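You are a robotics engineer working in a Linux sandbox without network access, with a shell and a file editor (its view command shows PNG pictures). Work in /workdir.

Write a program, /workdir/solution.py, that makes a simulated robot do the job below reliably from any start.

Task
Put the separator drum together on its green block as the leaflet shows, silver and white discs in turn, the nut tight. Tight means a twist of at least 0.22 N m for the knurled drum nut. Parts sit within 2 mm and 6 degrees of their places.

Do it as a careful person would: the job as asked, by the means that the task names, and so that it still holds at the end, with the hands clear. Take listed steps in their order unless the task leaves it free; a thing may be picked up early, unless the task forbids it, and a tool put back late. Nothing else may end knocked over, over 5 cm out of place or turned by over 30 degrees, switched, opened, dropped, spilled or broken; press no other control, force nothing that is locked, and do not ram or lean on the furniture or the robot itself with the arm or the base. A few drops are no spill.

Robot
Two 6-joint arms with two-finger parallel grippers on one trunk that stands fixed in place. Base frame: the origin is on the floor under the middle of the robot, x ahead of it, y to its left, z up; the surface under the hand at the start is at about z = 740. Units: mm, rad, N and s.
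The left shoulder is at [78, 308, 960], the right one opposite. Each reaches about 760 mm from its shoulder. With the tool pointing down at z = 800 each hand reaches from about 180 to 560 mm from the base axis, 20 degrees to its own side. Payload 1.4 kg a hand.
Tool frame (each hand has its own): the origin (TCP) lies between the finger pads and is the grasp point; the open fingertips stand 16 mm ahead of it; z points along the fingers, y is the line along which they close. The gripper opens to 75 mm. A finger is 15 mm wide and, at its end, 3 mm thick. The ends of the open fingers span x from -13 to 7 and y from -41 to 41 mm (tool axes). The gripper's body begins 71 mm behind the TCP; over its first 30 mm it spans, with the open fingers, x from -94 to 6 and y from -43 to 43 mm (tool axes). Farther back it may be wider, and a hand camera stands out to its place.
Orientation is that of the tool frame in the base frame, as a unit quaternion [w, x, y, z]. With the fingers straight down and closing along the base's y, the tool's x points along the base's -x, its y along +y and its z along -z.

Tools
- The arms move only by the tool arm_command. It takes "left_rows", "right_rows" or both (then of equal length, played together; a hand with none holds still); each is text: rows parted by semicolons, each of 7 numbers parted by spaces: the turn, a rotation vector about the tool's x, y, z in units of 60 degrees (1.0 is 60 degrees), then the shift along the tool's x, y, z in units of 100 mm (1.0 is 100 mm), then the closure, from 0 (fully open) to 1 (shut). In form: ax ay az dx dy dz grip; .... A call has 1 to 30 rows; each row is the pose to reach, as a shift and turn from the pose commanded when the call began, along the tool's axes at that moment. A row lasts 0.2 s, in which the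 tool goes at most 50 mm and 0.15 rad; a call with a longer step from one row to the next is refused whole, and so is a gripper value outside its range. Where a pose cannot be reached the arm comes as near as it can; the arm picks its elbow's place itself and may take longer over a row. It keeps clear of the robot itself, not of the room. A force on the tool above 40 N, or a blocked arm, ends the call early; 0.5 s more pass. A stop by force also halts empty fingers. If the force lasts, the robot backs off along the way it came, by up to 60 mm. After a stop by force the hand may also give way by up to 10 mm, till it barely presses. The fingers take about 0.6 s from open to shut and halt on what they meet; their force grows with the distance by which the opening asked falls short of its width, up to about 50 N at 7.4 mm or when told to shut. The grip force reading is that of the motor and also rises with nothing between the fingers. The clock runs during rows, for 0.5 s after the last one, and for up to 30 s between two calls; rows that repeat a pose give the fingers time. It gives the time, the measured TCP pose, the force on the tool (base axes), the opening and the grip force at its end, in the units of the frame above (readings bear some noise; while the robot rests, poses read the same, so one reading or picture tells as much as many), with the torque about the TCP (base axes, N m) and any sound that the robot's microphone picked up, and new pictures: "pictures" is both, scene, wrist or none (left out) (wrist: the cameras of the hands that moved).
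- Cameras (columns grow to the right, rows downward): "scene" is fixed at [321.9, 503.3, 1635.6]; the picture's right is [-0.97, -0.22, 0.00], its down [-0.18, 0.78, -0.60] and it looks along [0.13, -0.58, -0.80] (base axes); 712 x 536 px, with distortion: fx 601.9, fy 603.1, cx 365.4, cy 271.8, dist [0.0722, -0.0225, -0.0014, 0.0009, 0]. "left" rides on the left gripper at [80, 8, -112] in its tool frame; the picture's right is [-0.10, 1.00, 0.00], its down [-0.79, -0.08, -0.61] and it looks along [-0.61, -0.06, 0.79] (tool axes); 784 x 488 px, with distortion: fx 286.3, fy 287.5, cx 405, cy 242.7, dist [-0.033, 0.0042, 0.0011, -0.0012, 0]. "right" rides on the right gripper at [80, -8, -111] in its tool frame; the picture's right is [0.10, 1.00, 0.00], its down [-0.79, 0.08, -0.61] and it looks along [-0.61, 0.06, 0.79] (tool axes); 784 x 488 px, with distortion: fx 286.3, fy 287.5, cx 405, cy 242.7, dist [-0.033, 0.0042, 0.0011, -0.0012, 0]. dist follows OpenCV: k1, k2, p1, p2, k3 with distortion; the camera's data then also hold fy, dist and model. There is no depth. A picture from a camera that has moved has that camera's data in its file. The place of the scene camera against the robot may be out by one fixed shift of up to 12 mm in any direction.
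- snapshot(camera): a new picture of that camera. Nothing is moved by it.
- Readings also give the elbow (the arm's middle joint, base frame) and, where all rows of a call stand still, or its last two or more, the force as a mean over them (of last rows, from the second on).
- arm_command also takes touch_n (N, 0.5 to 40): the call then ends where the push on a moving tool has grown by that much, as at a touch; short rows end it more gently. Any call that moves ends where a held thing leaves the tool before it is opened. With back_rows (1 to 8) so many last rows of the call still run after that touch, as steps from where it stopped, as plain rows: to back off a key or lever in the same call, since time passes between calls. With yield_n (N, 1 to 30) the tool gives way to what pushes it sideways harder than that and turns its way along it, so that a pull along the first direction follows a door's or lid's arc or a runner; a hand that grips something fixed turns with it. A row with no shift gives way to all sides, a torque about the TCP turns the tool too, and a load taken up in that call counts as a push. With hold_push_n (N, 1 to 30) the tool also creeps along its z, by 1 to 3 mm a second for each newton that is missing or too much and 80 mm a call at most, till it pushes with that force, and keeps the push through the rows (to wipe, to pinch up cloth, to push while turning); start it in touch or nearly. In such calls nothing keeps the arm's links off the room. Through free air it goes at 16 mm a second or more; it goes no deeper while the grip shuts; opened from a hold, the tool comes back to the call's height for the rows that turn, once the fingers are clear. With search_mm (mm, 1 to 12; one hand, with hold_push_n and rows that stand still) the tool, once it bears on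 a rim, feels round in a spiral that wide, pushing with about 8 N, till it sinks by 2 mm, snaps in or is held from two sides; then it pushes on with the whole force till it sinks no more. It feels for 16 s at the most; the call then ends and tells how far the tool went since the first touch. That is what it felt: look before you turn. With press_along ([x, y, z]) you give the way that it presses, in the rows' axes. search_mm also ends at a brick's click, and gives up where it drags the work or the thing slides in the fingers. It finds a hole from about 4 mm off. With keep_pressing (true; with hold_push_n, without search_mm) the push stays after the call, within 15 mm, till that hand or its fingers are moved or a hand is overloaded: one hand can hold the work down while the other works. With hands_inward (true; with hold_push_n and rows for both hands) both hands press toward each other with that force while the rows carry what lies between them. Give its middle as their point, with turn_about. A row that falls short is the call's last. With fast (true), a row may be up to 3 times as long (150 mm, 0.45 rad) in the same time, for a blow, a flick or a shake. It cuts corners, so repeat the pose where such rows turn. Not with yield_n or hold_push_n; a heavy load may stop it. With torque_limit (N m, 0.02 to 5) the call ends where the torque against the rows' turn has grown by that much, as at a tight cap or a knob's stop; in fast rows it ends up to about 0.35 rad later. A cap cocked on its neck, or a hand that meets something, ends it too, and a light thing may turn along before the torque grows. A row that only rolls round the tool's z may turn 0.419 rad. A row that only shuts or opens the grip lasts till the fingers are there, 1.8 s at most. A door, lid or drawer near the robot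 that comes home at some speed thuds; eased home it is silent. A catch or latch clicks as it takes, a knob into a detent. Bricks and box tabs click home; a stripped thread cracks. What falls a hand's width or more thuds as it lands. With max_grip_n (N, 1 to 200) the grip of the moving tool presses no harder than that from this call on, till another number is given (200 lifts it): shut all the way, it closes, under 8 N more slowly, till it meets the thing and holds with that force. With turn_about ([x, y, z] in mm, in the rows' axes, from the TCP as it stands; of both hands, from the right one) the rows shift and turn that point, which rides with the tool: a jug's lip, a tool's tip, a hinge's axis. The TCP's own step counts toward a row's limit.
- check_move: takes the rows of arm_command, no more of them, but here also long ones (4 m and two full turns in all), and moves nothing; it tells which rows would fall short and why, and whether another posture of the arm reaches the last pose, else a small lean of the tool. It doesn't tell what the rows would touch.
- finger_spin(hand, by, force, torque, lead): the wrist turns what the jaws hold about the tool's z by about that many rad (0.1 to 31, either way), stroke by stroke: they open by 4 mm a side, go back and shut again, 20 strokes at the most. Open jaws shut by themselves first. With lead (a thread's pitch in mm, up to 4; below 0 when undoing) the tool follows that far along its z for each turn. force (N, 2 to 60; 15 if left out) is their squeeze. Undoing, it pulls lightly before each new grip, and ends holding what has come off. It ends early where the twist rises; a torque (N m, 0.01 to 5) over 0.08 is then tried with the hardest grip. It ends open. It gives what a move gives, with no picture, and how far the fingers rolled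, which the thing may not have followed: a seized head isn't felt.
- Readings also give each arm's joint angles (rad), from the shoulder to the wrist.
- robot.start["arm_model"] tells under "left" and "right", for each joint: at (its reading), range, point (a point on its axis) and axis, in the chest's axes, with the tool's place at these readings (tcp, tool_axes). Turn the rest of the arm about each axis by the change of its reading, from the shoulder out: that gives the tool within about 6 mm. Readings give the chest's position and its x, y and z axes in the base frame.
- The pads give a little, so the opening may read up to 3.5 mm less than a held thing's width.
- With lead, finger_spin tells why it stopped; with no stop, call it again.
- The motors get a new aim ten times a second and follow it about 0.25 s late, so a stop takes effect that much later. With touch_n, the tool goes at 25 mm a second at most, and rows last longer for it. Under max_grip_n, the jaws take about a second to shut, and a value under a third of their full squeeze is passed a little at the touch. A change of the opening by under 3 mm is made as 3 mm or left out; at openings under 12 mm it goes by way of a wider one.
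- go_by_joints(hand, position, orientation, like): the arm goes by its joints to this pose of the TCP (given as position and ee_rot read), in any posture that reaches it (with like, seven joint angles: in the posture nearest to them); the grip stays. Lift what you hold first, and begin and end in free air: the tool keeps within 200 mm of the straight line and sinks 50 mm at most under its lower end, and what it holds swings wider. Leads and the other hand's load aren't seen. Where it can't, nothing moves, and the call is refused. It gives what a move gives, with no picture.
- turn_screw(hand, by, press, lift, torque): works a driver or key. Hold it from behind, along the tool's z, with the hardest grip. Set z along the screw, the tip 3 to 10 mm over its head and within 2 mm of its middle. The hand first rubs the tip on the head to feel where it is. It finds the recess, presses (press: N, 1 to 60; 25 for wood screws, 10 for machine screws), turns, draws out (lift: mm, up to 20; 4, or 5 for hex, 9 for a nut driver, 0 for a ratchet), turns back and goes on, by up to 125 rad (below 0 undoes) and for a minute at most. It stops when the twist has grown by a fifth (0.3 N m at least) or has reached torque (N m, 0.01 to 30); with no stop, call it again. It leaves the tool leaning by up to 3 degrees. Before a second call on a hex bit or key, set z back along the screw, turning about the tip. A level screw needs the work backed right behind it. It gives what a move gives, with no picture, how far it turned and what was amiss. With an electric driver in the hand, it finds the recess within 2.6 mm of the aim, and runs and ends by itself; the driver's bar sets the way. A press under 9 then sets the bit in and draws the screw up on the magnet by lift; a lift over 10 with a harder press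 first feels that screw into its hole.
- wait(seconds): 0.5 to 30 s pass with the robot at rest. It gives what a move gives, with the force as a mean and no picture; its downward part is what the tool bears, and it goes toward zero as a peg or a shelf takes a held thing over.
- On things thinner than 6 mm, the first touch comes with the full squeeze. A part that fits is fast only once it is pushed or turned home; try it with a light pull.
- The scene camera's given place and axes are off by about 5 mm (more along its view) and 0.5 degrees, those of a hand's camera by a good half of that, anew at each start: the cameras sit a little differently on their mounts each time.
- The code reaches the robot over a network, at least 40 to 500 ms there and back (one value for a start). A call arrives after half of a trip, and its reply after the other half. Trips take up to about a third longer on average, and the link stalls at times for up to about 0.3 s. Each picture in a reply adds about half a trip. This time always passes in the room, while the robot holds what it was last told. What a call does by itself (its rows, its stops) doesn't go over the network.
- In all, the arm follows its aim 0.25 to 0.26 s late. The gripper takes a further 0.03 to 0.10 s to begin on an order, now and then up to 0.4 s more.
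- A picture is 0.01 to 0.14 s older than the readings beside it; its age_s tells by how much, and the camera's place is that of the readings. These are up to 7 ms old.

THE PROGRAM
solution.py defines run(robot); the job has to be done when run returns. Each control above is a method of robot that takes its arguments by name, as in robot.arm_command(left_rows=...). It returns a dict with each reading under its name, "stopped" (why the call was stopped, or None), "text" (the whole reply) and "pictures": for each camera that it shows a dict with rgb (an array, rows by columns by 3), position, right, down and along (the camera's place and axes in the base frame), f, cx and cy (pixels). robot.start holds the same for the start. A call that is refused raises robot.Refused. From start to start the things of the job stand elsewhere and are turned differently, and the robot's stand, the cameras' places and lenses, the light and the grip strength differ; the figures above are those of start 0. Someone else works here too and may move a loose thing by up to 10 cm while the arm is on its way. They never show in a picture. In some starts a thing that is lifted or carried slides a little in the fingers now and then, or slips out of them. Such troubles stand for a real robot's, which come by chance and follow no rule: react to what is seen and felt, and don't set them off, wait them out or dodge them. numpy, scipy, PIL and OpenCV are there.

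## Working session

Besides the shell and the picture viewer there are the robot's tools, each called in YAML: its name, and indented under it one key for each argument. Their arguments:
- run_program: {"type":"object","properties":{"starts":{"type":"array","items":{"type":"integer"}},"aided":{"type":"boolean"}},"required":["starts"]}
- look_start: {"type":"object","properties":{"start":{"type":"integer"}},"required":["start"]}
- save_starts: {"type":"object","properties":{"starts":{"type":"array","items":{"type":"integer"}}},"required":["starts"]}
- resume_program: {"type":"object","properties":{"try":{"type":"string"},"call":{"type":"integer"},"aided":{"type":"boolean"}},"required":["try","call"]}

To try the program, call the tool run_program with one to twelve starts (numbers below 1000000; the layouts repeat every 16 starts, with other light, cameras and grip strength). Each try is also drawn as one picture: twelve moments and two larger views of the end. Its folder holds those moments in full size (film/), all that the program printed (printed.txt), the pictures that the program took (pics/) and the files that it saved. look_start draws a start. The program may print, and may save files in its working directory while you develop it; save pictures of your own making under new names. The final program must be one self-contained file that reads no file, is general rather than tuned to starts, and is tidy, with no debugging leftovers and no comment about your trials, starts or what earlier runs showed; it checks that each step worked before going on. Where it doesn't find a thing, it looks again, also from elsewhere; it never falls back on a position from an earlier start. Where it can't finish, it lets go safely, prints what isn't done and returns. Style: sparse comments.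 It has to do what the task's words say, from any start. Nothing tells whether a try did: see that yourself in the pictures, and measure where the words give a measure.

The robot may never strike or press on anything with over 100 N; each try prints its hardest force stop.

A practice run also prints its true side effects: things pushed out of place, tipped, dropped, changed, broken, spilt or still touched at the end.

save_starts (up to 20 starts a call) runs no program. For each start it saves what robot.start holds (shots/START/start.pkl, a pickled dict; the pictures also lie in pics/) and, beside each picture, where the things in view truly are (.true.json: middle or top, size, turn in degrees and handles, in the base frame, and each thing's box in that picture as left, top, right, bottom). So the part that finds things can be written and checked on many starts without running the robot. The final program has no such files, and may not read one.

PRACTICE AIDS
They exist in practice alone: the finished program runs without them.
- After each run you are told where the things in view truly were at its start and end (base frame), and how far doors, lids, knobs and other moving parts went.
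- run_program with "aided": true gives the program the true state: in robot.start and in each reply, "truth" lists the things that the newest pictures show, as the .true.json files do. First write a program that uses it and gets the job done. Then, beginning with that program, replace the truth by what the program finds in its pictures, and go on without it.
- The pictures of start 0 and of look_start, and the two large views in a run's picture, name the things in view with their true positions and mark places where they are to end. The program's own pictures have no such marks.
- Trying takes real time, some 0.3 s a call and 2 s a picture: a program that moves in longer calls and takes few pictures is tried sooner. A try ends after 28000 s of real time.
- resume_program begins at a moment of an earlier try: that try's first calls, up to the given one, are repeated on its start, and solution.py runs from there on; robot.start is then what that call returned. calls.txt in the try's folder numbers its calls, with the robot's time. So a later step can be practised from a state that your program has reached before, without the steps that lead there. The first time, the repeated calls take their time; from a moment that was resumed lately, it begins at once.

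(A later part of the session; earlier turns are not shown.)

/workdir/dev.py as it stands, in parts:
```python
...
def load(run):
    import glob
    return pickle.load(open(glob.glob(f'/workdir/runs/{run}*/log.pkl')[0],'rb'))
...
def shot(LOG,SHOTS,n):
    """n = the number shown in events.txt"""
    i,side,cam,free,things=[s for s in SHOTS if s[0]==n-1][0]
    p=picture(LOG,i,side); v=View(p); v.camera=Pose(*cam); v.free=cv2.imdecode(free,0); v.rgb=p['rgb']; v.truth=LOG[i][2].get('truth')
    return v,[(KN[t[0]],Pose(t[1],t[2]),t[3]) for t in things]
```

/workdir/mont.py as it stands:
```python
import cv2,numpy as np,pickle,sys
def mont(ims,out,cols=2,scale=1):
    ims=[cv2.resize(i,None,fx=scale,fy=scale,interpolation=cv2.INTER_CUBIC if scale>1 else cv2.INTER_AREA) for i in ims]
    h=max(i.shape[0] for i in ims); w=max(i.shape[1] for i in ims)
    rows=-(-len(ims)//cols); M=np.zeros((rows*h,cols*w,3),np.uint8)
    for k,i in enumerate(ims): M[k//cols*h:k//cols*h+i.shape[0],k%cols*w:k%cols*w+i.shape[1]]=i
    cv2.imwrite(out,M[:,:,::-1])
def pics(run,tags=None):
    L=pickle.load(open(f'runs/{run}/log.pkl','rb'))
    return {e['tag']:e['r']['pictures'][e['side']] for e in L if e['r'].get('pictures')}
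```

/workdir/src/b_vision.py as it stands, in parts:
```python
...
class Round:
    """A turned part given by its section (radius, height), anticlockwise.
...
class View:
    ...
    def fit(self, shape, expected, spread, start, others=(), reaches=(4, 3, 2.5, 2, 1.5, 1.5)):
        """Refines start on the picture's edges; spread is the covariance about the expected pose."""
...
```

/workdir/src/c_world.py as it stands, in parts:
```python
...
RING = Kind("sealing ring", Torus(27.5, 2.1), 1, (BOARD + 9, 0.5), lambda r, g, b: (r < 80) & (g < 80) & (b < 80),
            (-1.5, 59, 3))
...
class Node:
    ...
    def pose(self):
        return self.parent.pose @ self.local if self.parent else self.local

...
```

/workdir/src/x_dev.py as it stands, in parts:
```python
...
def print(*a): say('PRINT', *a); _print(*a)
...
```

```bash
cd /workdir && cat src/d_hand.py src/e_job.py
```

```text
# ---------------------------------------------------------------- the arms

STIFFNESS = np.array([80.0, 80.0, 80.0, 5.0, 5.0, 5.0]) * 1000
FRICTION = np.array([[-8, -31, -19, -15, -13, -13], [8, 21, 13, 13, 13, 13]]) / 1000
BACKLASH = np.array([3, 2, 0.5, 0.7, 2, 1]) / 1000
DRIFT = np.array([2.5, 2.5, 2.5, 4, 4, 4]) / 1000
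MID_POSTURE = np.array([0, 0.7, 1.2, 0.9, 1.57, 0])
FULLY_OPEN = 75.0


class Interrupted(Trouble):
    pass


class Arm:
    """Knows where the tool truly is and drives it there against friction and backlash.

    The belief holds its joints' offsets, their slopes, their slow drift and the shift of its base.
    """

    def __init__(self, robot, side, belief):
        self.robot, self.side, self.belief = robot, side, belief
        self.chain = Chain(robot.start, side)
        self.errors, self.shift, self.play = np.zeros((3, 6)), np.zeros(3), np.zeros(6)
        belief.enrol(self, np.r_[0.008, 0.015, 0.015, 0.045, 0.025, 0.035, np.full(6, 0.006), DRIFT, 12, 4, 4])
        self.q = self.chain.at.copy()
        self.aim, self.friction, self.way = self.q.copy(), FRICTION.copy(), np.zeros(6)
        self.closure, self.held = 0.0, None
        self.read(robot.start)
        self.lens = self.mount(robot.start)

    def offsets(self, q):
        return self.errors[0] + self.errors[1] * (q - MID_POSTURE) + self.errors[2]

    def correct(self, change):
        self.errors += change[:18].reshape(3, 6)
        self.shift += change[18:]
        self.joints = self.q + self.offsets(self.q) + self.play
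        pose, self.J = self.chain.forward(self.joints)
        self.pose = pose + self.shift

    def jacobian(self, point):
        J, twists = np.zeros((6, len(self.belief.P))), about(self.J, point - self.pose.p)
        J[:, self.index] = np.hstack([twists, twists * (self.q - MID_POSTURE), twists, np.eye(6, 3)])
        return J

    def told_pose(self, reply):
        w, x, y, z = reply[self.side + "_ee_rot"]
        return Pose(Rotation.from_quat([x, y, z, w]).as_matrix(), reply[self.side + "_position"])

    def read(self, reply):
        q = np.array(reply[self.side + "_joint angles"])[JOINTS]
        pose, J = self.chain.forward(q)
        q += np.linalg.pinv(J[:3]) @ (reply[self.side + "_position"] - pose.p)
        play = np.clip(self.play - (q - self.q), -BACKLASH, BACKLASH)
        keep = np.exp(-np.abs(q - self.q).max() / 0.4)
        self.belief.loosen(self.index[12:18], np.hypot(DRIFT * np.sqrt(1 - keep ** 2), 0.25 * (play - self.play)), keep)
        self.errors[2] *= keep
        self.q, self.play, self.reply = q, play, reply
        self.opening = reply[self.side + "_opening"]
        self.correct(np.zeros(21))

    def mount(self, reply):
        """Finds how the camera sits on the hand from the outlines of the fingers."""
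        view = View(reply["pictures"][self.side])
        told = self.told_pose(reply).inverse() @ view.camera
        points, tangents = (np.vstack(column) for column in zip(*finger_edges(self.opening)))
        prior, off = np.diag([1 / 2.5 ** 2] * 3 + [1 / 0.004 ** 2] * 3), np.zeros(6)
        for reach in (14, 12, 10, 8, 6, 5, 4, 3, 3, 2, 2, 1.5, 1.5):
            view.camera = told.nudged(off)
            uv, normals = view.trace(points, tangents)
            offset, strength = view.edge_near(uv, normals, reach)
            push = -np.einsum("ni,nij->nj", normals, view.gradient(points))
            J = np.c_[push, np.cross(points - view.camera.p, push)]
            weight = strength / (1 + (offset / (reach / 3)) ** 2)
            off = np.linalg.solve(J.T @ (J * weight[:, None]) + prior, J.T @ (weight * (offset + J @ off)))
        if np.mean((np.abs(offset) < 1) & (strength > 0.2)) < 0.55:
            return Node(self.belief, self, told, [3, 3, 3, 0.005, 0.005, 0.005])
        return Node(self.belief, self, told.nudged(off), [0.6, 0.4, 0.6, 0.003, 0.003, 0.003])

    def hulls(self):
        return [self.pose.out(hull) for hull in hand_hulls(self.opening)]

    def view(self, picture):
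        view = View(picture)
        view.camera = self.lens.pose
        view.blank(self.hulls(), 3)
        return view

    def heading(self, point):
        return bearing(point - self.chain.points[0])

    def solve(self, goal, margin=0.05, seed=None):
        """The true joint angles for a pose, or None where it is out of reach."""
        if seed is None:
            seed = MID_POSTURE + [np.radians(self.heading(goal.p)) * self.chain.axes[0, 2], 0, 0, 0, 0, 0]
        joints = self.chain.inverse(goal + -self.shift, seed)
        return joints if joints is not None and self.chain.room(joints - self.offsets(joints)) > margin else None

    def solve_leaning(self, goal, seed):
        """Leans the fingers outward as far as it takes to reach the goal's place."""
        across = turn(self.heading(goal.p)) @ [0, -1, 0]
        for lean in np.radians(np.arange(0, 45, 1.5)):
            joints = self.solve(Pose(rot(across * lean) @ goal.R, goal.p), 0.04, seed)
            if joints is not None:
                return joints
        raise Trouble(f"the {self.side} hand cannot reach {np.round(goal.p)}")

    def strain(self, joints, wrench):
        """How far the aim must lead the joints for the tool to exert the wrench and to bear its load."""
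        pose, J = self.chain.forward(joints)
        torque = J.T @ wrench
        if self.held:
            lever = pose.R @ self.held.local.out(UP * self.held.shape.height / 3)
            torque = torque + about(J, lever)[2] * self.held.kind.weight
        return torque / STIFFNESS

    def lead(self, way):
        """By how much the aim must lead a joint against friction; for no way, the lead at which it rests."""
        return self.friction.mean(axis=0) + way * (self.friction[1] - self.friction[0]) / 2

    def aim_for(self, joints, wrench):
        reading = joints - self.offsets(joints - self.errors[0]) + self.way * BACKLASH
        return reading + self.strain(joints, wrench) + self.lead(self.way)

    def send(self, aims, **options):
        poses = [self.chain.forward(self.aim)[0]]
        steps = []
        for last, aim in zip([self.aim, *aims], aims):
            gap = np.abs(self.chain.forward(aim)[0].minus(poses[-1]))
            count = int(max(norm(gap[:3]) / 44, norm(gap[3:]) / 0.13)) + 1
            steps += [last + (aim - last) * (i + 1) / count for i in range(count)]
            poses += [self.chain.forward(step)[0] for step in steps[-count:]]
        for first in range(0, len(steps), 30):
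            rows = [poses[first].inverse() @ pose for pose in poses[first + 1:first + 31]]
            text = ";".join(" ".join(f"{x:.6f}" for x in (*rotvec(row.R) * 3 / np.pi, *row.p / 100, self.closure)) for row in rows)
            reply = self.robot.arm_command(**{self.side + "_rows": text}, **options)
            self.aim = steps[first + len(rows) - 1]
            self.read(reply)
            if reply["stopped"] or "out of reach" in reply["text"]:
                self.regain()
                raise Interrupted(reply["stopped"] or f"the {self.side} hand fell short")

    def regain(self):
        """A call that ends early leaves the aim unknown, so it is set anew where the arm stands."""
        place = {"position": self.reply[self.side + "_position"], "orientation": self.reply[self.side + "_ee_rot"]}
        self.aim, self.way = self.q.copy(), np.zeros(6)
        self.read(self.robot.go_by_joints(hand=self.side, like=self.reply[self.side + "_joint angles"], **place))

    def move(self, *goals, speed=30.0, wrench=np.zeros(6), free=True):
        """Goes through the goals in straight lines at up to speed mm a row, exerting the wrench at the end."""
        path, lengths, start = [self.joints], [0.0], self.pose
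        for goal in goals:
            gap = goal.minus(start)
            length = max(norm(gap[:3]), 280 * norm(gap[3:]), 0.01)
            count = int(length / 18) + 1
            for i in range(count):
                path.append(self.solve_leaning(start.nudged(gap * (i + 1) / count), path[-1]))
                lengths.append(lengths[-1] + length / count)
            start = goal
        count = int(1.5 * lengths[-1] / speed) + 2
        shares = (1 - np.cos(np.pi * np.arange(1, count + 1) / count)) / 2
        route = np.array([np.interp(shares * lengths[-1], lengths, column) for column in np.array(path).T]).T
        aims, turning, run = [], self.joints.copy(), np.zeros(6)
        for joints, share in zip(route, shares):
            moved = np.where(np.abs(joints - turning) > 0.0004, joints - turning, 0)
            run = np.where(moved * self.way < 0, 0, run) + np.abs(moved)
            self.way, turning = np.where(moved != 0, np.sign(moved), self.way), turning + moved
            aims.append(self.aim_for(joints, share * wrench))
        self.send(aims + aims[-1:] * 2)
        if free:
            lag = np.clip(self.aim - self.q - self.strain(self.joints, wrench), 1.8 * FRICTION[0], 1.8 * FRICTION[1])
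            for joint in np.flatnonzero(run > 0.012):
                side = int(self.way[joint] > 0)
                self.friction[side, joint] += 0.4 * (lag[joint] - self.friction[side, joint])

    def resting(self):
        self.way = np.zeros(6)
        return self.q + self.strain(self.joints, np.zeros(6))

    def turns_to(self, local, target):
        """The turns of the shoulder and the wrist's two bends that bring a point of the hand to the target."""
        point = self.pose.out(local)
        levers = about(self.J, point - self.pose.p)[:3, [1, 3, 4]]
        return np.linalg.solve(levers, target - point), norm(levers.T)

    def miss(self, local, target):
        """By how much the point would pass the target if the shoulder alone were lowered."""
        turns, levers = self.turns_to(local, target)
        return norm((turns * levers)[1:])

    def trim(self, local, target, within):
        """Slow steps stick and jump, so the wrist is tapped into line with short pulses."""
        extra, last = np.zeros(2), np.zeros(2)
        for _ in range(10):
            turns, levers = (values[1:] for values in self.turns_to(local, target))
            wanted = np.sign(turns) * (np.abs(turns) * levers > 0.7 * within)
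            if norm(turns * levers) < within:
                break
            extra = np.where(turns * last <= 0, 0, extra + 0.35 * (np.abs(turns) > 0.65 * np.abs(last)))
            pulse, last, rest = np.zeros(6), turns * np.abs(wanted), self.resting()
            pulse[3:5] = wanted * (1.35 + extra + np.minimum(np.abs(turns) / [0.006, 0.004], 2.5))
            self.send([rest + self.lead(pulse), rest + self.lead(0)])

    def dip(self, local, target, depth):
        """Lowers the point past the target by the shoulder alone; tells whether it got deep enough."""
        turns, levers = self.turns_to(local, target)
        aim = self.resting() + self.lead(np.array([0, 1, 0, 0, 0, 0]))
        self.way[1] = 1
        for step in (turns[0] + (depth + 1) / levers[0], 4 / levers[0], 4 / levers[0]):
            aims = [aim + share * step * self.way for share in (0.25, 0.5, 0.75, 1, 1)]
            self.send(aims)
            aim = aims[-1]
            if self.pose.out(local)[2] < target[2] - 0.7 * depth:
                return True
        return False

    def shake(self, size, beats=8):
        """Rocks the wrist about its aim, which frees a part that sticks."""
        aim, a = self.aim, np.arange(beats) * np.pi / 2
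        swings = size * np.linspace(1, 0.4, beats)[:, None] * np.c_[np.zeros((beats, 3)), np.cos(a), 1.5 * np.sin(a), np.cos(a)]
        self.send([*(aim + swings), aim])

    def set_opening(self, width, force=200):
        self.closure = 1 - min(width, FULLY_OPEN) / FULLY_OPEN
        self.send([self.aim] * 3, max_grip_n=force)


# ---------------------------------------------------------------- the job

TIP = np.array([0.0, 0.0, 15.5])
CLEAR = 868.0
STATIONS = [("right", 400, -270, 20), ("left", 400, 230, 20), ("right", 420, -80, 20), ("left", 420, 60, 20),
            ("right", 480, -170, 25), ("right", 340, -400, 15), ("left", 340, 380, 15), ("right", 480, -370, 25),
            ("left", 480, 330, 25), ("right", 300, -170, 5), ("left", 300, 130, 5)]


class Lost(Trouble):
    pass


def hand_at(point, heading, pitch):
    """The hand's pose with the middle between its fingertips at the point."""
    R = tool_axes(heading, pitch)
    return Pose(R, point - R @ TIP)


def hand_points(opening):
    camera = np.array([(x, y, z) for x in (64, 96) for y in (-24, 0, 24) for z in (-96, -128)], float)
    body = np.array([(x, y, -71) for x in (6, -44, -94) for y in (-46, -15, 15, 46)], float)
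    return np.vstack([*hand_hulls(opening)[:-1], camera, body])


class Job:
    def __init__(self, robot):
        self.robot, self.world = robot, World()
        self.arms = {side: Arm(robot, side, self.world.belief) for side in ("right", "left")}

    def other(self, arm):
        return self.arms["left" if arm.side == "right" else "right"]

    # -- looking

    def look(self, arm):
        arm.send([arm.aim], pictures="wrist")
        self.other(arm).read(arm.reply)
        for thing in self.world.things:
            if thing.parent is None:
                thing.loosen([0.1, 0.1, 0, 0, 0, 0.001])
            elif thing.parent in self.arms.values():
                thing.loosen([0.15, 0.05, 0.15, 0.003, 0.008, 0.003])
        self.world.belief.loosen(arm.index[12:18], np.full(6, 0.0005))
        view = arm.view(arm.reply["pictures"][arm.side])
        view.blank(self.other(arm).hulls(), 5)
        self.world.observe(view, arm.lens)
        return view

    def missing(self, kinds):
        return [kind for kind in kinds if len(self.world.all(kind)) < kind.count]

    def survey(self, kinds):
        for side, x, y, pitch in STATIONS:
            if not self.missing(kinds):
                break
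            arm = self.arms[side]
            self.travel(arm, hand_at(np.array([x, y, 905.0]), 0.5 * arm.heading(np.array([x, y, 0])), pitch))
            view = self.look(arm)
            for kind in self.missing(KINDS):
                self.world.discover(view, arm.lens, kind)

    # -- moving

    def raised(self, arm, pose):
        lowest = pose.out(TIP)[2] - 3
        if arm.held:
            lowest = min(lowest, (pose @ arm.held.local).p[2] + (30 if arm.held.kind is BOTTOM else 0))
        return pose + UP * max(0, CLEAR - lowest)

    def park(self, arm):
        place = np.array([310, 390 if arm.side == "left" else -390, 930.0])
        if norm(arm.pose.out(TIP) - place) > 30:
            arm.move(self.raised(arm, arm.pose), hand_at(place, arm.heading(place), 10), speed=40)

    def travel(self, arm, goal, beside=False):
        other = self.other(arm)
        if not beside and norm(other.pose.p - goal.p) < 300:
            self.park(other)
        arm.move(self.raised(arm, arm.pose), self.raised(arm, goal), goal, speed=25 if arm.held else 40)

    def clearance(self, pose, opening, but=()):
        """The least gap between the hand at a pose and the things."""
        points, least = pose.out(hand_points(opening)), 30.0
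        for thing in self.world.things:
            if thing not in but:
                local = thing.pose.into(points)
                radius = np.where((thing.kind is BOTTOM) & (local[:, 2] > 30), 7, thing.shape.radius)
                least = min(least, np.maximum(norm(local[:, :2]) - radius, local[:, 2] - thing.shape.height).min())
        return least

    def grasp_pose(self, thing, heading, pitch):
        return hand_at(thing.pose.out(UP * thing.kind.low), heading, pitch)

    def plan(self, thing, seats, pitches=(20, 15, 25, 30, 35, 40, 45)):
        """Arm, heading and pitch with which the thing can be taken and brought to the seats."""
        kind, options = thing.kind, []
        for arm in self.arms.values():
            for rank, pitch in enumerate(pitches):
                places = [hand_at(seat + UP * kind.low, arm.heading(seat), pitch) for seat in seats]
                if any(arm.solve(pose, 0.1) is None for pose in places):
                    continue
                for swing in (0, 15, -15, 30, -30, 50, -50, 70, -70):
                    heading = arm.heading(thing.pose.p) + swing
                    pose = self.grasp_pose(thing, heading, pitch)
                    if all(arm.solve(pose + UP * rise, 0.08) is not None for rise in (0, 70)):
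                        gap = self.clearance(pose, min(kind.width + 22, FULLY_OPEN), [thing])
                        cost = 3 * rank + abs(swing) / 6 + 4 * max(0, 10 - gap) + norm(pose.p - arm.chain.points[0]) / 20
                        options.append((cost, arm, heading, pitch))
        if not options:
            raise Trouble(f"the {kind.name} is out of reach")
        return min(options, key=lambda option: option[0])[1:]

    # -- taking and carrying

    def pick(self, arm, thing, heading, pitch):
        kind = thing.kind
        rise = max(kind.shape.height - kind.low + 14, 38)
        self.travel(arm, self.grasp_pose(thing, heading, pitch) + UP * rise)
        arm.set_opening(max(kind.width + 22, 55))
        thing.loosen([1.5, 1.5, 0, 0, 0, 0])
        self.look(arm)
        if not thing.seen:
            raise Lost(f"the {kind.name} is not where it was")
        arm.move(self.grasp_pose(thing, heading, pitch) + UP * 12, speed=12)
        self.look(arm)
        if not thing.seen:
            raise Lost(f"the {kind.name} is not where it was")
        arm.move(self.grasp_pose(thing, heading, pitch), speed=6)
        arm.set_opening(0, kind.squeeze)
        thing.hand_to(arm)
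        thing.local.p[1] = 0
        thing.loosen([1, 1, 1, 0.03, 0.05, 0.03])
        arm.held = thing
        arm.move(arm.pose + UP * 30, speed=8, free=False)
        self.look(arm)

    def carrying(self, arm, point, heading):
        """The hand's pose that holds its part upright with its base at the point."""
        axis = arm.held.local.R[:, 2]
        side = unit(np.array([0, 1, 0]) - axis * axis[1])
        R = turn(heading) @ np.array([np.cross(side, axis), side, axis])
        return Pose(R, point - R @ arm.held.local.p)

    # -- fitting

    def enter(self, arm, mouth, base, height, heading, gap=5.0, depth=5.0, within=0.45):
        """Lines the held part's mouth up with a point on the base's axis and lowers it past that point."""
        part = arm.held
        for attempt in range(4):
            placed = False
            for _ in range(5):
                local, target = part.local.out(UP * mouth), base.pose.out(UP * height)
                miss = arm.miss(local, target)
                if not placed or miss > 3.5 or abs(arm.pose.out(local)[2] - target[2] - gap) > 2.5:
                    arc = about(arm.J, target - arm.pose.p)[:3, 1]
                    arm.move(self.carrying(arm, target + arc / arc[2] * gap - UP * mouth, heading), speed=10)
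                    placed, miss = True, arm.miss(local, target)
                elif miss < 1.3 * within:
                    break
                if miss < 3.5:
                    arm.trim(local, target, within)
                self.look(arm)
            if arm.dip(part.local.out(UP * mouth), base.pose.out(UP * height), depth):
                return
            arm.shake(0.04)
            if part.pose.out(UP * mouth)[2] < target[2] - 0.7 * depth:
                return
            arm.move(arm.pose + UP * (gap + 4), speed=8, free=False)
            part.loosen([1, 0.3, 1, 0.02, 0.05, 0.02])
            self.look(arm)
        raise Trouble(f"the {part.kind.name} does not go on")

    def lower(self, arm, base, height, heading):
        """Lets the held part down the base's axis; returns by how much it stays above the height."""
        part, shaken = arm.held, 0
        while (left := base.pose.into(part.pose.p)[2] - height) > 1.5 and shaken < 3:
            step = min(left, 20)
            arm.move(self.carrying(arm, base.pose.out(UP * (height + left - step)), heading), speed=8, free=False)
            if base.pose.into(part.pose.p)[2] - height > left - 0.5 * step:
                arm.shake(0.04)
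                shaken += 1
        return left

    def release(self, arm, base, height, doubt=2.0):
        part = arm.held
        arm.set_opening(part.kind.width + 16)
        arm.held = None
        part.reset(base, upright(UP * height, part.pose.yaw - base.pose.yaw), [0.7, 0.7, doubt, 0.01, 0.01, 0.001])
        arm.move(self.raised(arm, arm.pose), speed=15)

    def foot_scores(self, view, bottom):
        """For each degree of the foot's turn against the bottom's frame, how well its corners fit the picture."""
        scores = []
        for yaw in range(90):
            pose = (bottom.seen.pose if bottom.seen else bottom.pose) @ upright([0, 0, 0], yaw)
            points, tangents, _ = view.outline(FOOT, pose, [(bottom.shape, pose)])
            offset, strength = view.edge_near(*view.trace(pose.out(points), tangents @ pose.R.T), 1.5)
            match, post = strength * np.exp(-(offset / 0.8) ** 2), np.abs(tangents[:, 2]) > 0.5
            scores.append(match[post].sum() / 15 + 0.5 * match[~post].sum() / max(len(match), 1))
        return np.array(scores)
```

```bash
cd /workdir && cat x3.py src/x_dev.py dev.py show.py
```

```text
def bottom(J):
    W=J.world; b=W.all(BOTTOM)[0]; k=W.all(BLOCK)[0]
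    arm,h,p=J.plan(b,[k.pose.p+UP*16,k.pose.p+UP*110],(30,35,40)); say(arm.side,h,p)
    J.pick(arm,b,h,p); o=J.other(arm); hd=arm.heading(k.pose.p); away=1 if arm.side=='right' else -1
    J.travel(arm,J.carrying(arm,k.pose.p+UP*62,hd)); J.look(arm)
    ho=o.heading(k.pose.p)
    J.travel(o,hand_at(np.r_[(k.pose.p-turn(ho)@[105,0,0])[:2],805],ho,48),beside=True); sc=0
    for sw in (0,15,30):
        if sw: arm.move(J.carrying(arm,k.pose.p+UP*62,hd+away*sw))
        s=J.foot_scores(J.look(o),b); sc=sc+s; t=truth_of(b,J.robot.last['truth'])
        say('foot',s.argmax(),sc.argmax(),sc.max(),'true',(t['yaw']-b.pose.yaw)%90)
    J.park(o)
    need=wrap(k.pose.yaw-b.pose.yaw-sc.argmax()+away*30,90); hd+=need; say('need',need)
    arm.move(J.carrying(arm,k.pose.p+UP*50,hd)); J.look(arm)
    J.enter(arm,0,k,23.7,hd); say('left',J.lower(arm,k,16.4,hd)); J.release(arm,k,16.4); J.look(arm); report(J,b)
def part(J,thing,mouths,seat,drop):
    b=J.world.all(BOTTOM)[0]
    arm,h,p=J.plan(thing,[b.pose.p+UP*seat,b.pose.p+UP*112]); say('PLAN',thing.kind.name,arm.side,h,p)
    J.pick(arm,thing,h,p); hd=arm.heading(b.pose.p)
    J.travel(arm,J.carrying(arm,b.pose.p+UP*112,hd)); J.look(arm)
    for mouth,height,kw in mouths:
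        if height-mouth<60: J.lower(arm,b,height-mouth+12,hd); J.look(arm)
        J.enter(arm,mouth,b,height,hd,**kw)
    say('left',J.lower(arm,b,seat+drop,hd)); J.look(arm); J.release(arm,b,seat,3); J.look(arm); report(J,thing)
@guarded
def run(robot):
    J=Job(robot); W=J.world; J.survey(KINDS); bottom(J)
    part(J,W.all(RING)[0],[(0,17.5,dict(gap=6,depth=1))],13.4,3)
    part(J,W.all(HOLDER)[0],[(0,88.3,{})],16,3)
    D=sorted(W.all(DISC),key=lambda d:d.pose.p[0])
    for i,d in enumerate(D): part(J,d,[(10,66,dict(within=.8))],18+3*i,6)
    part(J,W.all(CONE)[0],[(10,66,dict(within=.8))],39,4)

import pickle, time, traceback
np.set_printoptions(precision=1, suppress=True, linewidth=200)
LOG, EVENTS = [], []
NAMES = {'green drum block': BLOCK, 'drum bottom': BOTTOM, 'rubber sealing ring': RING, 'disc holder': HOLDER, 'silver disc': DISC, 'white disc': DISC, 'red dividing cone': CONE, 'drum cover': COVER, 'knurled drum nut': NUT}
_print = print
def say(*a): EVENTS.append('%3d ' % len(LOG) + ' '.join(str(x) for x in a))
def print(*a): say('PRINT', *a); _print(*a)
class Spy:
    def __init__(s, robot): s.robot, s.start, s.Refused = robot, robot.start, robot.Refused; s.keep('start', {}, robot.start)
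    def keep(s, name, kw, r):
        c = dict(r); c['pictures'] = {k: dict(p, rgb=cv2.imencode('.png', p['rgb'])[1]) for k, p in (r.get('pictures') or {}).items()}
        LOG.append((name, kw, c)); s.last = r
    def __getattr__(s, name):
        def call(**kw):
            r = getattr(s.robot, name)(**kw); s.keep(name, kw, r)
            extra = [l for l in r['text'].split('\n') if not l.startswith(('t:', 'left_', 'right_', 'chest', 'picture', 'Picture', 'right joints allow', 'left joints allow'))]
            if r['stopped'] or extra: say('!!', name, r['stopped'], extra)
            return r
        return call
def truth_of(thing, truth):
    c = thing.pose.out(UP * thing.shape.height / 2); ts = [t for t in truth or [] if NAMES.get(t['name']) is thing.kind]
    return min(ts, key=lambda t: norm(c - t['centre'])) if ts else None
def _wrap(cls, name, after):
    f = getattr(cls, name)
    def g(self, *a, **k):
        ctx = dict(pose=self.pose) if cls is Arm else {}
        r = f(self, *a, **k); after(self, r, ctx, *a, **k); return r
    setattr(cls, name, g)
def _moved(arm, r, ctx, *goals, **k):
    say('move', arm.side[0], 't%.0f' % arm.reply['t'], goals[-1].p, 'd', goals[-1].p - ctx['pose'].p, 'err', arm.pose.minus(goals[-1]) * [1, 1, 1, 57, 57, 57], 'lag', ((arm.aim - arm.q) * 1000).round().astype(int), k or '')
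_wrap(Arm, 'move', _moved)
_wrap(Arm, 'set_opening', lambda arm, r, ctx, *a: say('grip', arm.side[0], a, arm.opening, arm.reply[arm.side + '_grasp_force'], 'shift', arm.pose.p - ctx['pose'].p))
SHOTS = []
_look = Job.look
def look(self, arm, *a, **k):
    before = arm.pose; v = _look(self, arm, *a, **k); truth = self.robot.last.get('truth'); W = self.world
    say('look', arm.side[0], 'jump', arm.pose.p - before.p, ' '.join('%s%d/%d' % (t.kind.name.split()[-1][:3], 100 * t.seen.score, t.seen.strain) for t in W.things if t.seen))
    b = W.all(BLOCK); tb = b and truth_of(b[0], truth)
    for a in self.arms.values():
        if a.held:
            h = a.held; t = truth_of(h, truth)
            say('  held', h.kind.name, 'seen' if h.seen else 'UNSEEN', 'local', h.local.p, 'at', h.pose.p, 'tilt %.1f' % h.pose.tilt, 'open', a.opening, *(('true tilt', t['tilt'], 'err', h.pose.out(UP * h.shape.height / 2) - t['centre'] - (b[0].pose.p + 12 * UP - tb['centre'] if tb else 0)) if t else ()))
    SHOTS.append((len(LOG) - 1, arm.side, (v.camera.R, v.camera.p), cv2.imencode('.png', v.free)[1], [(t.kind.name, t.pose.R, t.pose.p, bool(t.seen)) for t in W.things]))
    return v
Job.look = look
def dump():
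    pickle.dump((LOG, SHOTS), open('log.pkl', 'wb')); open('events.txt', 'w').write('\n'.join(EVENTS) + '\n')
def guarded(f):
    def run(robot):
        try: f(Spy(robot))
        except Exception: say(traceback.format_exc()); _print(traceback.format_exc()[-600:])
        finally: dump()
    return run
_wrap(Arm, 'dip', lambda arm, r, ctx, local, target, depth: say('dip', r, ctx['pose'].out(local) - target, '->', arm.pose.out(local) - target, 'lag', ((arm.aim - arm.q) * 1000).round().astype(int)))
_wrap(Arm, 'shake', lambda arm, r, ctx, *a: say('shake', arm.pose.p - ctx['pose'].p))
def _trim(arm, local, target, within, f=Arm.trim):
    m, n = arm.miss(local, target), len(LOG); f(arm, local, target, within); say('trim %.2f -> %.2f in %d' % (m, arm.miss(local, target), len(LOG) - n))
Arm.trim = _trim
def report(J, thing):
    truth = J.robot.last.get('truth'); t = truth_of(thing, truth); k = truth_of(J.world.all(BLOCK)[0], truth)
    say('== REPORT', thing.kind.name, 'seen' if thing.seen else 'UNSEEN', 'local', thing.local.p, 'tilt %.1f' % thing.local.tilt, t and (t['name'], np.array(t['centre']) - (k['centre'] if k else 0), t['foot_top_z'], t['tilt'], t['yaw'], t['size']))
import pickle,json,time,sys,os
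exec(''.join(open('/workdir/src/'+f).read() for f in ('a_arm.py','b_vision.py','c_world.py','d_hand.py','e_job.py') if os.path.exists('/workdir/src/'+f)))
from mont import mont
np.set_printoptions(precision=2,suppress=True,linewidth=200)
NAMES={'green drum block':BLOCK,'drum bottom':BOTTOM,'rubber sealing ring':RING,'disc holder':HOLDER,'silver disc':DISC,'white disc':DISC,'red dividing cone':CONE,'drum cover':COVER,'knurled drum nut':NUT}
def draw(v,items,scale=1,col=(255,0,255)):
    im=np.clip(v.smooth,0,255).astype(np.uint8); im[v.free==0]=im[v.free==0]//2+np.array([40,0,0],np.uint8)
    im=cv2.resize(im,None,fx=scale,fy=scale,interpolation=cv2.INTER_CUBIC)
    for i,(sh,po) in enumerate(items):
        P,_,_=v.outline(sh,po,items[:i]+items[i+1:])
        for u in v.project(po.out(P)): cv2.circle(im,tuple(np.round((u+.5)*scale-.5).astype(int)),1 if scale>2 else 0,col,-1)
    return im
def err(thing,truth):
    c=thing.pose.out(UP*thing.shape.height/2); ts=[t for t in truth if NAMES.get(t['name']) is thing.kind]
    if not ts: return None,None
    t=min(ts,key=lambda t:norm(c-t['centre'])); return c-t['centre'],t
class Fake:
    def __init__(s,start): s.start=start
KN={k.name:k for k in KINDS}
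def load(run):
    import glob
    return pickle.load(open(glob.glob(f'/workdir/runs/{run}*/log.pkl')[0],'rb'))
def picture(LOG,i,side): 
    p=dict(LOG[i][2]['pictures'][side]); p['rgb']=cv2.imdecode(p['rgb'],1); return p
def shot(LOG,SHOTS,n):
    """n = the number shown in events.txt"""
    i,side,cam,free,things=[s for s in SHOTS if s[0]==n-1][0]
    p=picture(LOG,i,side); v=View(p); v.camera=Pose(*cam); v.free=cv2.imdecode(free,0); v.rgb=p['rgb']; v.truth=LOG[i][2].get('truth')
    return v,[(KN[t[0]],Pose(t[1],t[2]),t[3]) for t in things]
from dev import *
# show.py run kind half scale overlay n1 n2 ...
run,kind,half,scale,over=sys.argv[1],sys.argv[2],int(sys.argv[3]),float(sys.argv[4]),int(sys.argv[5]); L,S=load(run); ims=[]
for n in sys.argv[6:]:
    v,T=shot(L,S,int(n)); items=[(k.shape,p) for k,p,_ in T]
    for o in ([0,1] if over==2 else [over]):
        im=draw(v,items,scale) if o else cv2.resize(v.rgb,None,fx=scale,fy=scale,interpolation=cv2.INTER_CUBIC)
        if kind!='all':
            k,p,_=[t for t in T if kind in t[0].name][0]; c=v.project(p.out(UP*k.shape.height*.5)); c=np.clip(c,half,[784-half,488-half])
            x0,y0=((c-half)*scale).astype(int); im=im[y0:y0+int(2*half*scale),x0:x0+int(2*half*scale)][::-1,::-1].copy()
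        else: im=im[:int(360*scale)].copy()
        cv2.putText(im,n,(5,18),0,.6,(255,255,0),2); ims.append(im)
mont(ims,'v/a.png',cols=max(1,min(len(ims),1600//ims[0].shape[1])))
```

```bash
cd /workdir && cut -c1-260 runs/010_start0/events.txt | tail -40; ls runs/010_start0
```

```text
 30 look r jump [-0.4  0.4 -0.4] blo53/6 bot53/0 dis50/0 con40/2 dis40/0 dis43/0 dis45/0 dis44/0 dis52/1
 30   held drum bottom seen local [19.   0.2 47.3] at [456.5 -79.  768.2] tilt 0.3 open 12.0 true tilt 1 err [ 1.6  0.5 -0.4]
 32 dip True [1.6 1.2 4.8] -> [-0.3  0.1 -5.7] lag [ 0 21 -5  2 -1 -1]
 33 move r t61 [449.5 -85.1 806.6] d [-0.4 -0.8 -1.7] err [-0.2  0.5 -0.5 -0.   0.1  0.1] lag [ -9 -37  17 -30 -14 -13] {'speed': 8, 'free': False}
 33 left -0.4950092548854137
 34 grip r (28.4,) 28.0 0.1 shift [3.5 0.9 2.6]
 35 move r t65 [452.8 -83.7 884.3] d [ 0.   0.  75.5] err [ 1.3 -0.7  0.5  0.   0.2 -0.1] lag [ -5 -36 -14  10 -11 -14] {'speed': 15}
 36 look r jump [0.  0.3 0.4] blo47/2 bot56/0 dis58/0 dis42/0 con45/4 dis47/0 dis52/1 dis38/0 dis49/0 dis58/0
 36 == REPORT drum bottom seen local [ 0.   0.3 16.6] tilt 0.4 ('drum bottom', array([-1.,  0., 48.]), [756.0, 845.0], 0, 20.0, [64.0, 64.0, 89.0])
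 36 PLAN sealing ring right -23.75344405865067 20
 37 move r t72 [ 427.  -355.2  810.1] d [ -27.1 -271.   -75.1] err [-1.  -1.6 -0.5 -0.1  0.  -0.2] lag [ -6  20  13 -14  10  13] {'speed': 40}
 38 grip r (81,) 74.8 0.0 shift [-0.   0.  -0.3]
 39 look r jump [0.2 1.2 0.4] hol75/3 rin50/1 cov50/7
 40 move r t76 [ 428.3 -355.7  784.4] d [  2.   -0.2 -25.3] err [-0.2  0.3 -1.1  0.1 -0.1 -0.1] lag [  8  19  12 -10  13 -19] {'speed': 12}
 41 look r jump [ 0.  -0.1  0.4] hol71/4 rin47/1 nut48/1 cov48/4
 42 move r t79 [ 428.1 -355.7  772.6] d [ -0.1  -0.2 -11.1] err [-1.2  1.  -1.2  0.1  0.3 -0. ] lag [  6  17  12 -14  13 -18] {'speed': 6}
 43 grip r (0, 3) 51.9 4.9 shift [ 0.7 -1.2 -1.4]
 44 !! arm_command stopped in row 7 (right hand): the held thing left the tool; the commanded pose is now the measured one ['stopped in row 7 (right hand): the held thing left the tool; the commanded pose is now the measured one']
 45 Traceback (most recent call last):
  File "solution.py", line 1116, in run
    try: f(Spy(robot))
         ~^^^^^^^^^^^^
  File "solution.py", line 1155, in run
    part(J,W.all(RING)[0],[(0,17.5,dict(gap=6,depth=1))],13.4,3)
    ~~~~^^^^^^^^^^^^^^^^^^^^^^^^^^^^^^^^^^^^^^^^^^^^^^^^^^^^^^^^
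  File "solution.py", line 1146, in part
    J.pick(arm,thing,h,p); hd=arm.heading(b.pose.p)
    ~~~~~~^^^^^^^^^^^^^^^
  File "solution.py", line 998, in pick
    arm.move(arm.pose + UP * 30, speed=8, free=False)
    ~~~~~~~~^^^^^^^^^^^^^^^^^^^^^^^^^^^^^^^^^^^^^^^^^
  File "solution.py", line 1093, in g
    r = f(self, *a, **k); after(self, r, ctx, *a, **k); return r
  File "solution.py", line 805, in move
    self.send(aims + aims[-1:] * 2)
    ~~~~~~~~~^^^^^^^^^^^^^^^^^^^^^^
  File "solution.py", line 777, in send
    raise Interrupted(reply["stopped"] or f"the {self.side} hand fell short")
<run_path>.Interrupted: stopped in row 7 (right hand): the held thing left the tool; the commanded pose is now the measured one

calls.txt
events.txt
film
film.png
log.pkl
pics
printed.txt
solution.py
```

```bash
cd /workdir && python3 show.py 010 ring 90 4 0 39 41 && ls runs/010_start0/film
```

```text
00_0s.png
01_8s.png
02_20s.png
03_30s.png
04_35s.png
05_41s.png
06_53s.png
07_58s.png
08_65s.png
09_72s.png
10_82s.png
11_86s.png
```

View /workdir/v/a.png

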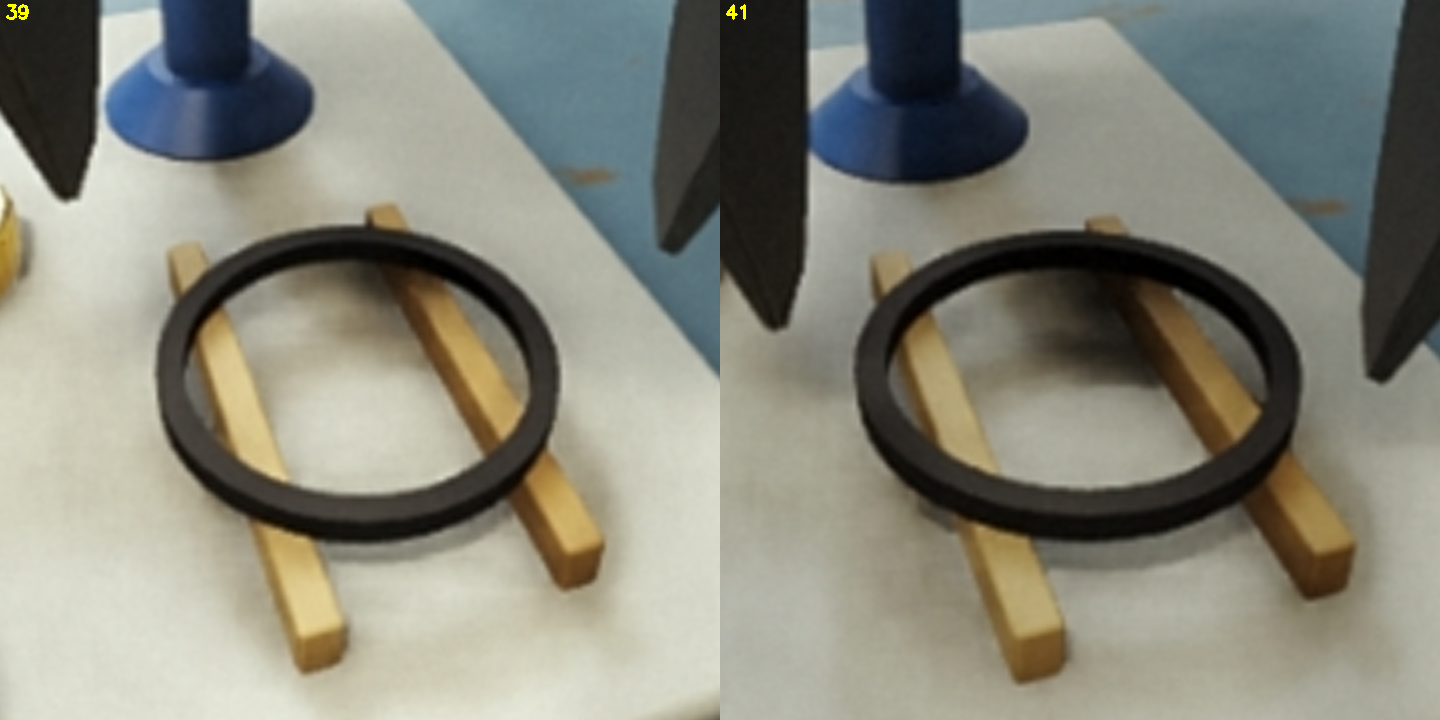

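View /workdir/runs/010_start0/film.png

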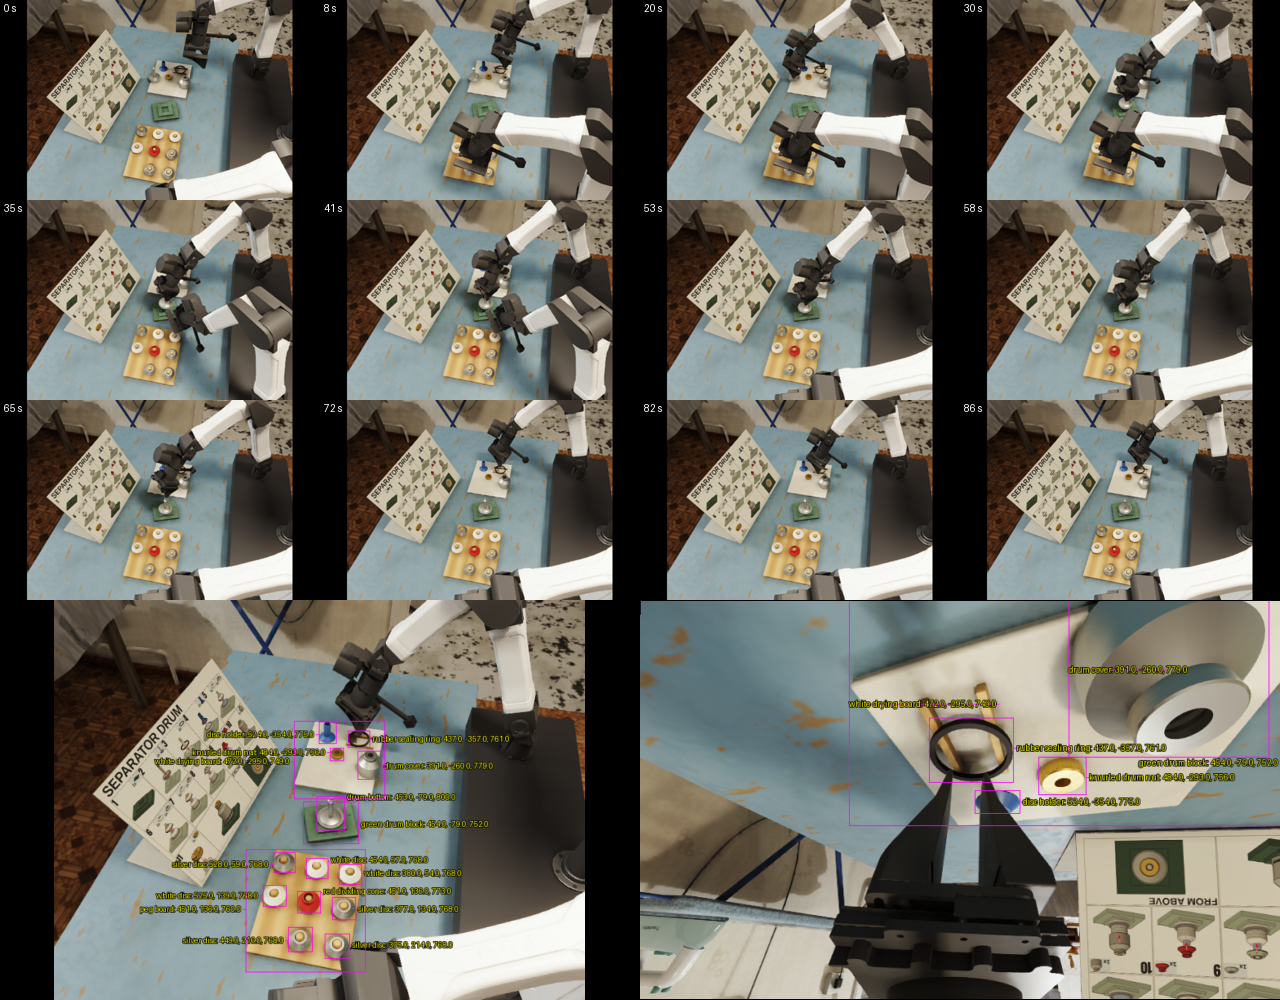

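```bash
cd /workdir && cat > t6.py <<'E'
from dev import *
L,S=load('010')
for t in L[0][2]['truth']: print({k:t[k] for k in t if k not in('box',)})
for n in (39,41):
    v,T=shot(L,S,n); k,p,_=[t for t in T if t[0] is RING][0]
    res=[]
    for ri in (24.5,25,25.3,25.6,26,26.5):
      for h in (3,3.5,4,4.5):
        sh=Round([(ri,0),(30,0),(30,h),(ri,h),(ri,0)],[2,3],[1],[1],(27.7,h))
        s=v.fit(sh,p,np.diag([4,4,4,1e-4,1e-4,1e-6]),p,(),(4,3,3,2,2,1.5,1.5,1.5,1.5)); res.append((round(s.score,3),ri,h,s.pose.p-p.p))
    for r in sorted(res,key=lambda r:-r[0])[:5]: print(n,r)
E
python3 t6.py; cat runs/010_start0/calls.txt | tail -5 | cut -c1-200
```

```text
{'name': 'green drum block', 'centre': [454.0, -79.0, 752.0], 'size': [120.0, 100.0, 24.0], 'yaw': -158.0, 'tilt': 0, 'foot_top_z': [740.0, 764.0]}
{'name': 'drum bottom', 'centre': [556.0, -270.0, 794.0], 'size': [64.0, 64.0, 89.0], 'yaw': -19.0, 'tilt': 0, 'foot_top_z': [750.0, 839.0]}
{'name': 'rubber sealing ring', 'centre': [431.0, -356.0, 761.0], 'size': [59.0, 59.0, 4.0], 'yaw': 1.0, 'tilt': 0, 'foot_top_z': [759.0, 763.0]}
{'name': 'disc holder', 'centre': [525.0, -354.0, 775.0], 'size': [46.0, 44.0, 50.0], 'yaw': 1.0, 'tilt': 0, 'foot_top_z': [750.0, 800.0]}
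{'name': 'silver disc', 'centre': [377.0, 134.0, 768.0], 'size': [48.0, 47.0, 12.0], 'yaw': 2.0, 'tilt': 0, 'foot_top_z': [762.0, 774.0]}
{'name': 'white disc', 'centre': [380.0, 54.0, 768.0], 'size': [48.0, 47.0, 12.0], 'yaw': 2.0, 'tilt': 0, 'foot_top_z': [762.0, 774.0]}
{'name': 'silver disc', 'centre': [449.0, 216.0, 768.0], 'size': [48.0, 47.0, 12.0], 'yaw': 2.0, 'tilt': 0, 'foot_top_z': [762.0, 774.0]}
{'name': 'white disc', 'centre': [525.0, 139.0, 768.0], 'size': [48.0, 47.0, 12.0], 'yaw': 2.0, 'tilt': 0, 'foot_top_z': [762.0, 774.0]}
{'name': 'silver disc', 'centre': [528.0, 59.0, 768.0], 'size': [48.0, 47.0, 12.0], 'yaw': 2.0, 'tilt': 0, 'foot_top_z': [762.0, 774.0]}
{'name': 'white disc', 'centre': [454.0, 57.0, 768.0], 'size': [48.0, 47.0, 12.0], 'yaw': 2.0, 'tilt': 0, 'foot_top_z': [762.0, 774.0]}
{'name': 'silver disc', 'centre': [375.0, 214.0, 768.0], 'size': [48.0, 47.0, 12.0], 'yaw': 2.0, 'tilt': 0, 'foot_top_z': [762.0, 774.0]}
{'name': 'red dividing cone', 'centre': [451.0, 136.0, 773.0], 'size': [48.0, 47.0, 22.0], 'yaw': 2.0, 'tilt': 0, 'foot_top_z': [762.0, 784.0]}
{'name': 'drum cover', 'centre': [391.0, -261.0, 779.0], 'size': [59.0, 59.0, 58.0], 'yaw': -64.0, 'tilt': 0, 'foot_top_z': [750.0, 808.0]}
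{'name': 'knurled drum nut', 'centre': [484.0, -293.0, 756.0], 'size': [35.0, 35.0, 13.0], 'yaw': 1.0, 'tilt': 0, 'foot_top_z': [750.0, 763.0]}
{'name': 'white drying board', 'centre': [472.0, -295.0, 749.0], 'size': [200.0, 240.0, 19.0], 'yaw': 1.0, 'tilt': 0, 'foot_top_z': [740.0, 759.0]}
{'name': 'noodle machine crank', 'centre': [574.0, 644.0, 927.0], 'handles': [[574.0, 526.0, 865.0]], 'moves': 'turns', 'axis': [0.0, -1.0, 0.0], 'pivot': [574.0, 579.0, 945.0], 'now': 0.0, 'shut_open': [0.0, 360.0]}
39 (np.float64(0.817), 26, 4, array([ 1.2 , -0.5 , -2.22]))
39 (np.float64(0.804), 26, 3.5, array([ 1.  , -0.42, -1.57]))
39 (np.float64(0.786), 26, 4.5, array([ 1.37, -0.58, -2.87]))
39 (np.float64(0.758), 26, 3, array([ 0.92, -0.39, -1.  ]))
39 (np.float64(0.745), 25.6, 3.5, array([ 0.8 , -0.35, -1.36]))
41 (np.float64(0.807), 26, 4, array([ 1.21, -0.54, -1.81]))
41 (np.float64(0.782), 26, 4.5, array([ 1.4 , -0.63, -2.43]))
41 (np.float64(0.767), 26, 3.5, array([ 1.06, -0.49, -1.22]))
41 (np.float64(0.727), 25.6, 4, array([ 1.03, -0.46, -1.62]))
41 (np.float64(0.72), 25.6, 3.5, array([ 0.77, -0.37, -1.03]))
40 76.8 s arm_command
41 78.8 s arm_command
42 82.1 s arm_command
43 84.7 s arm_command
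44 85.5 s go_by_joints
```

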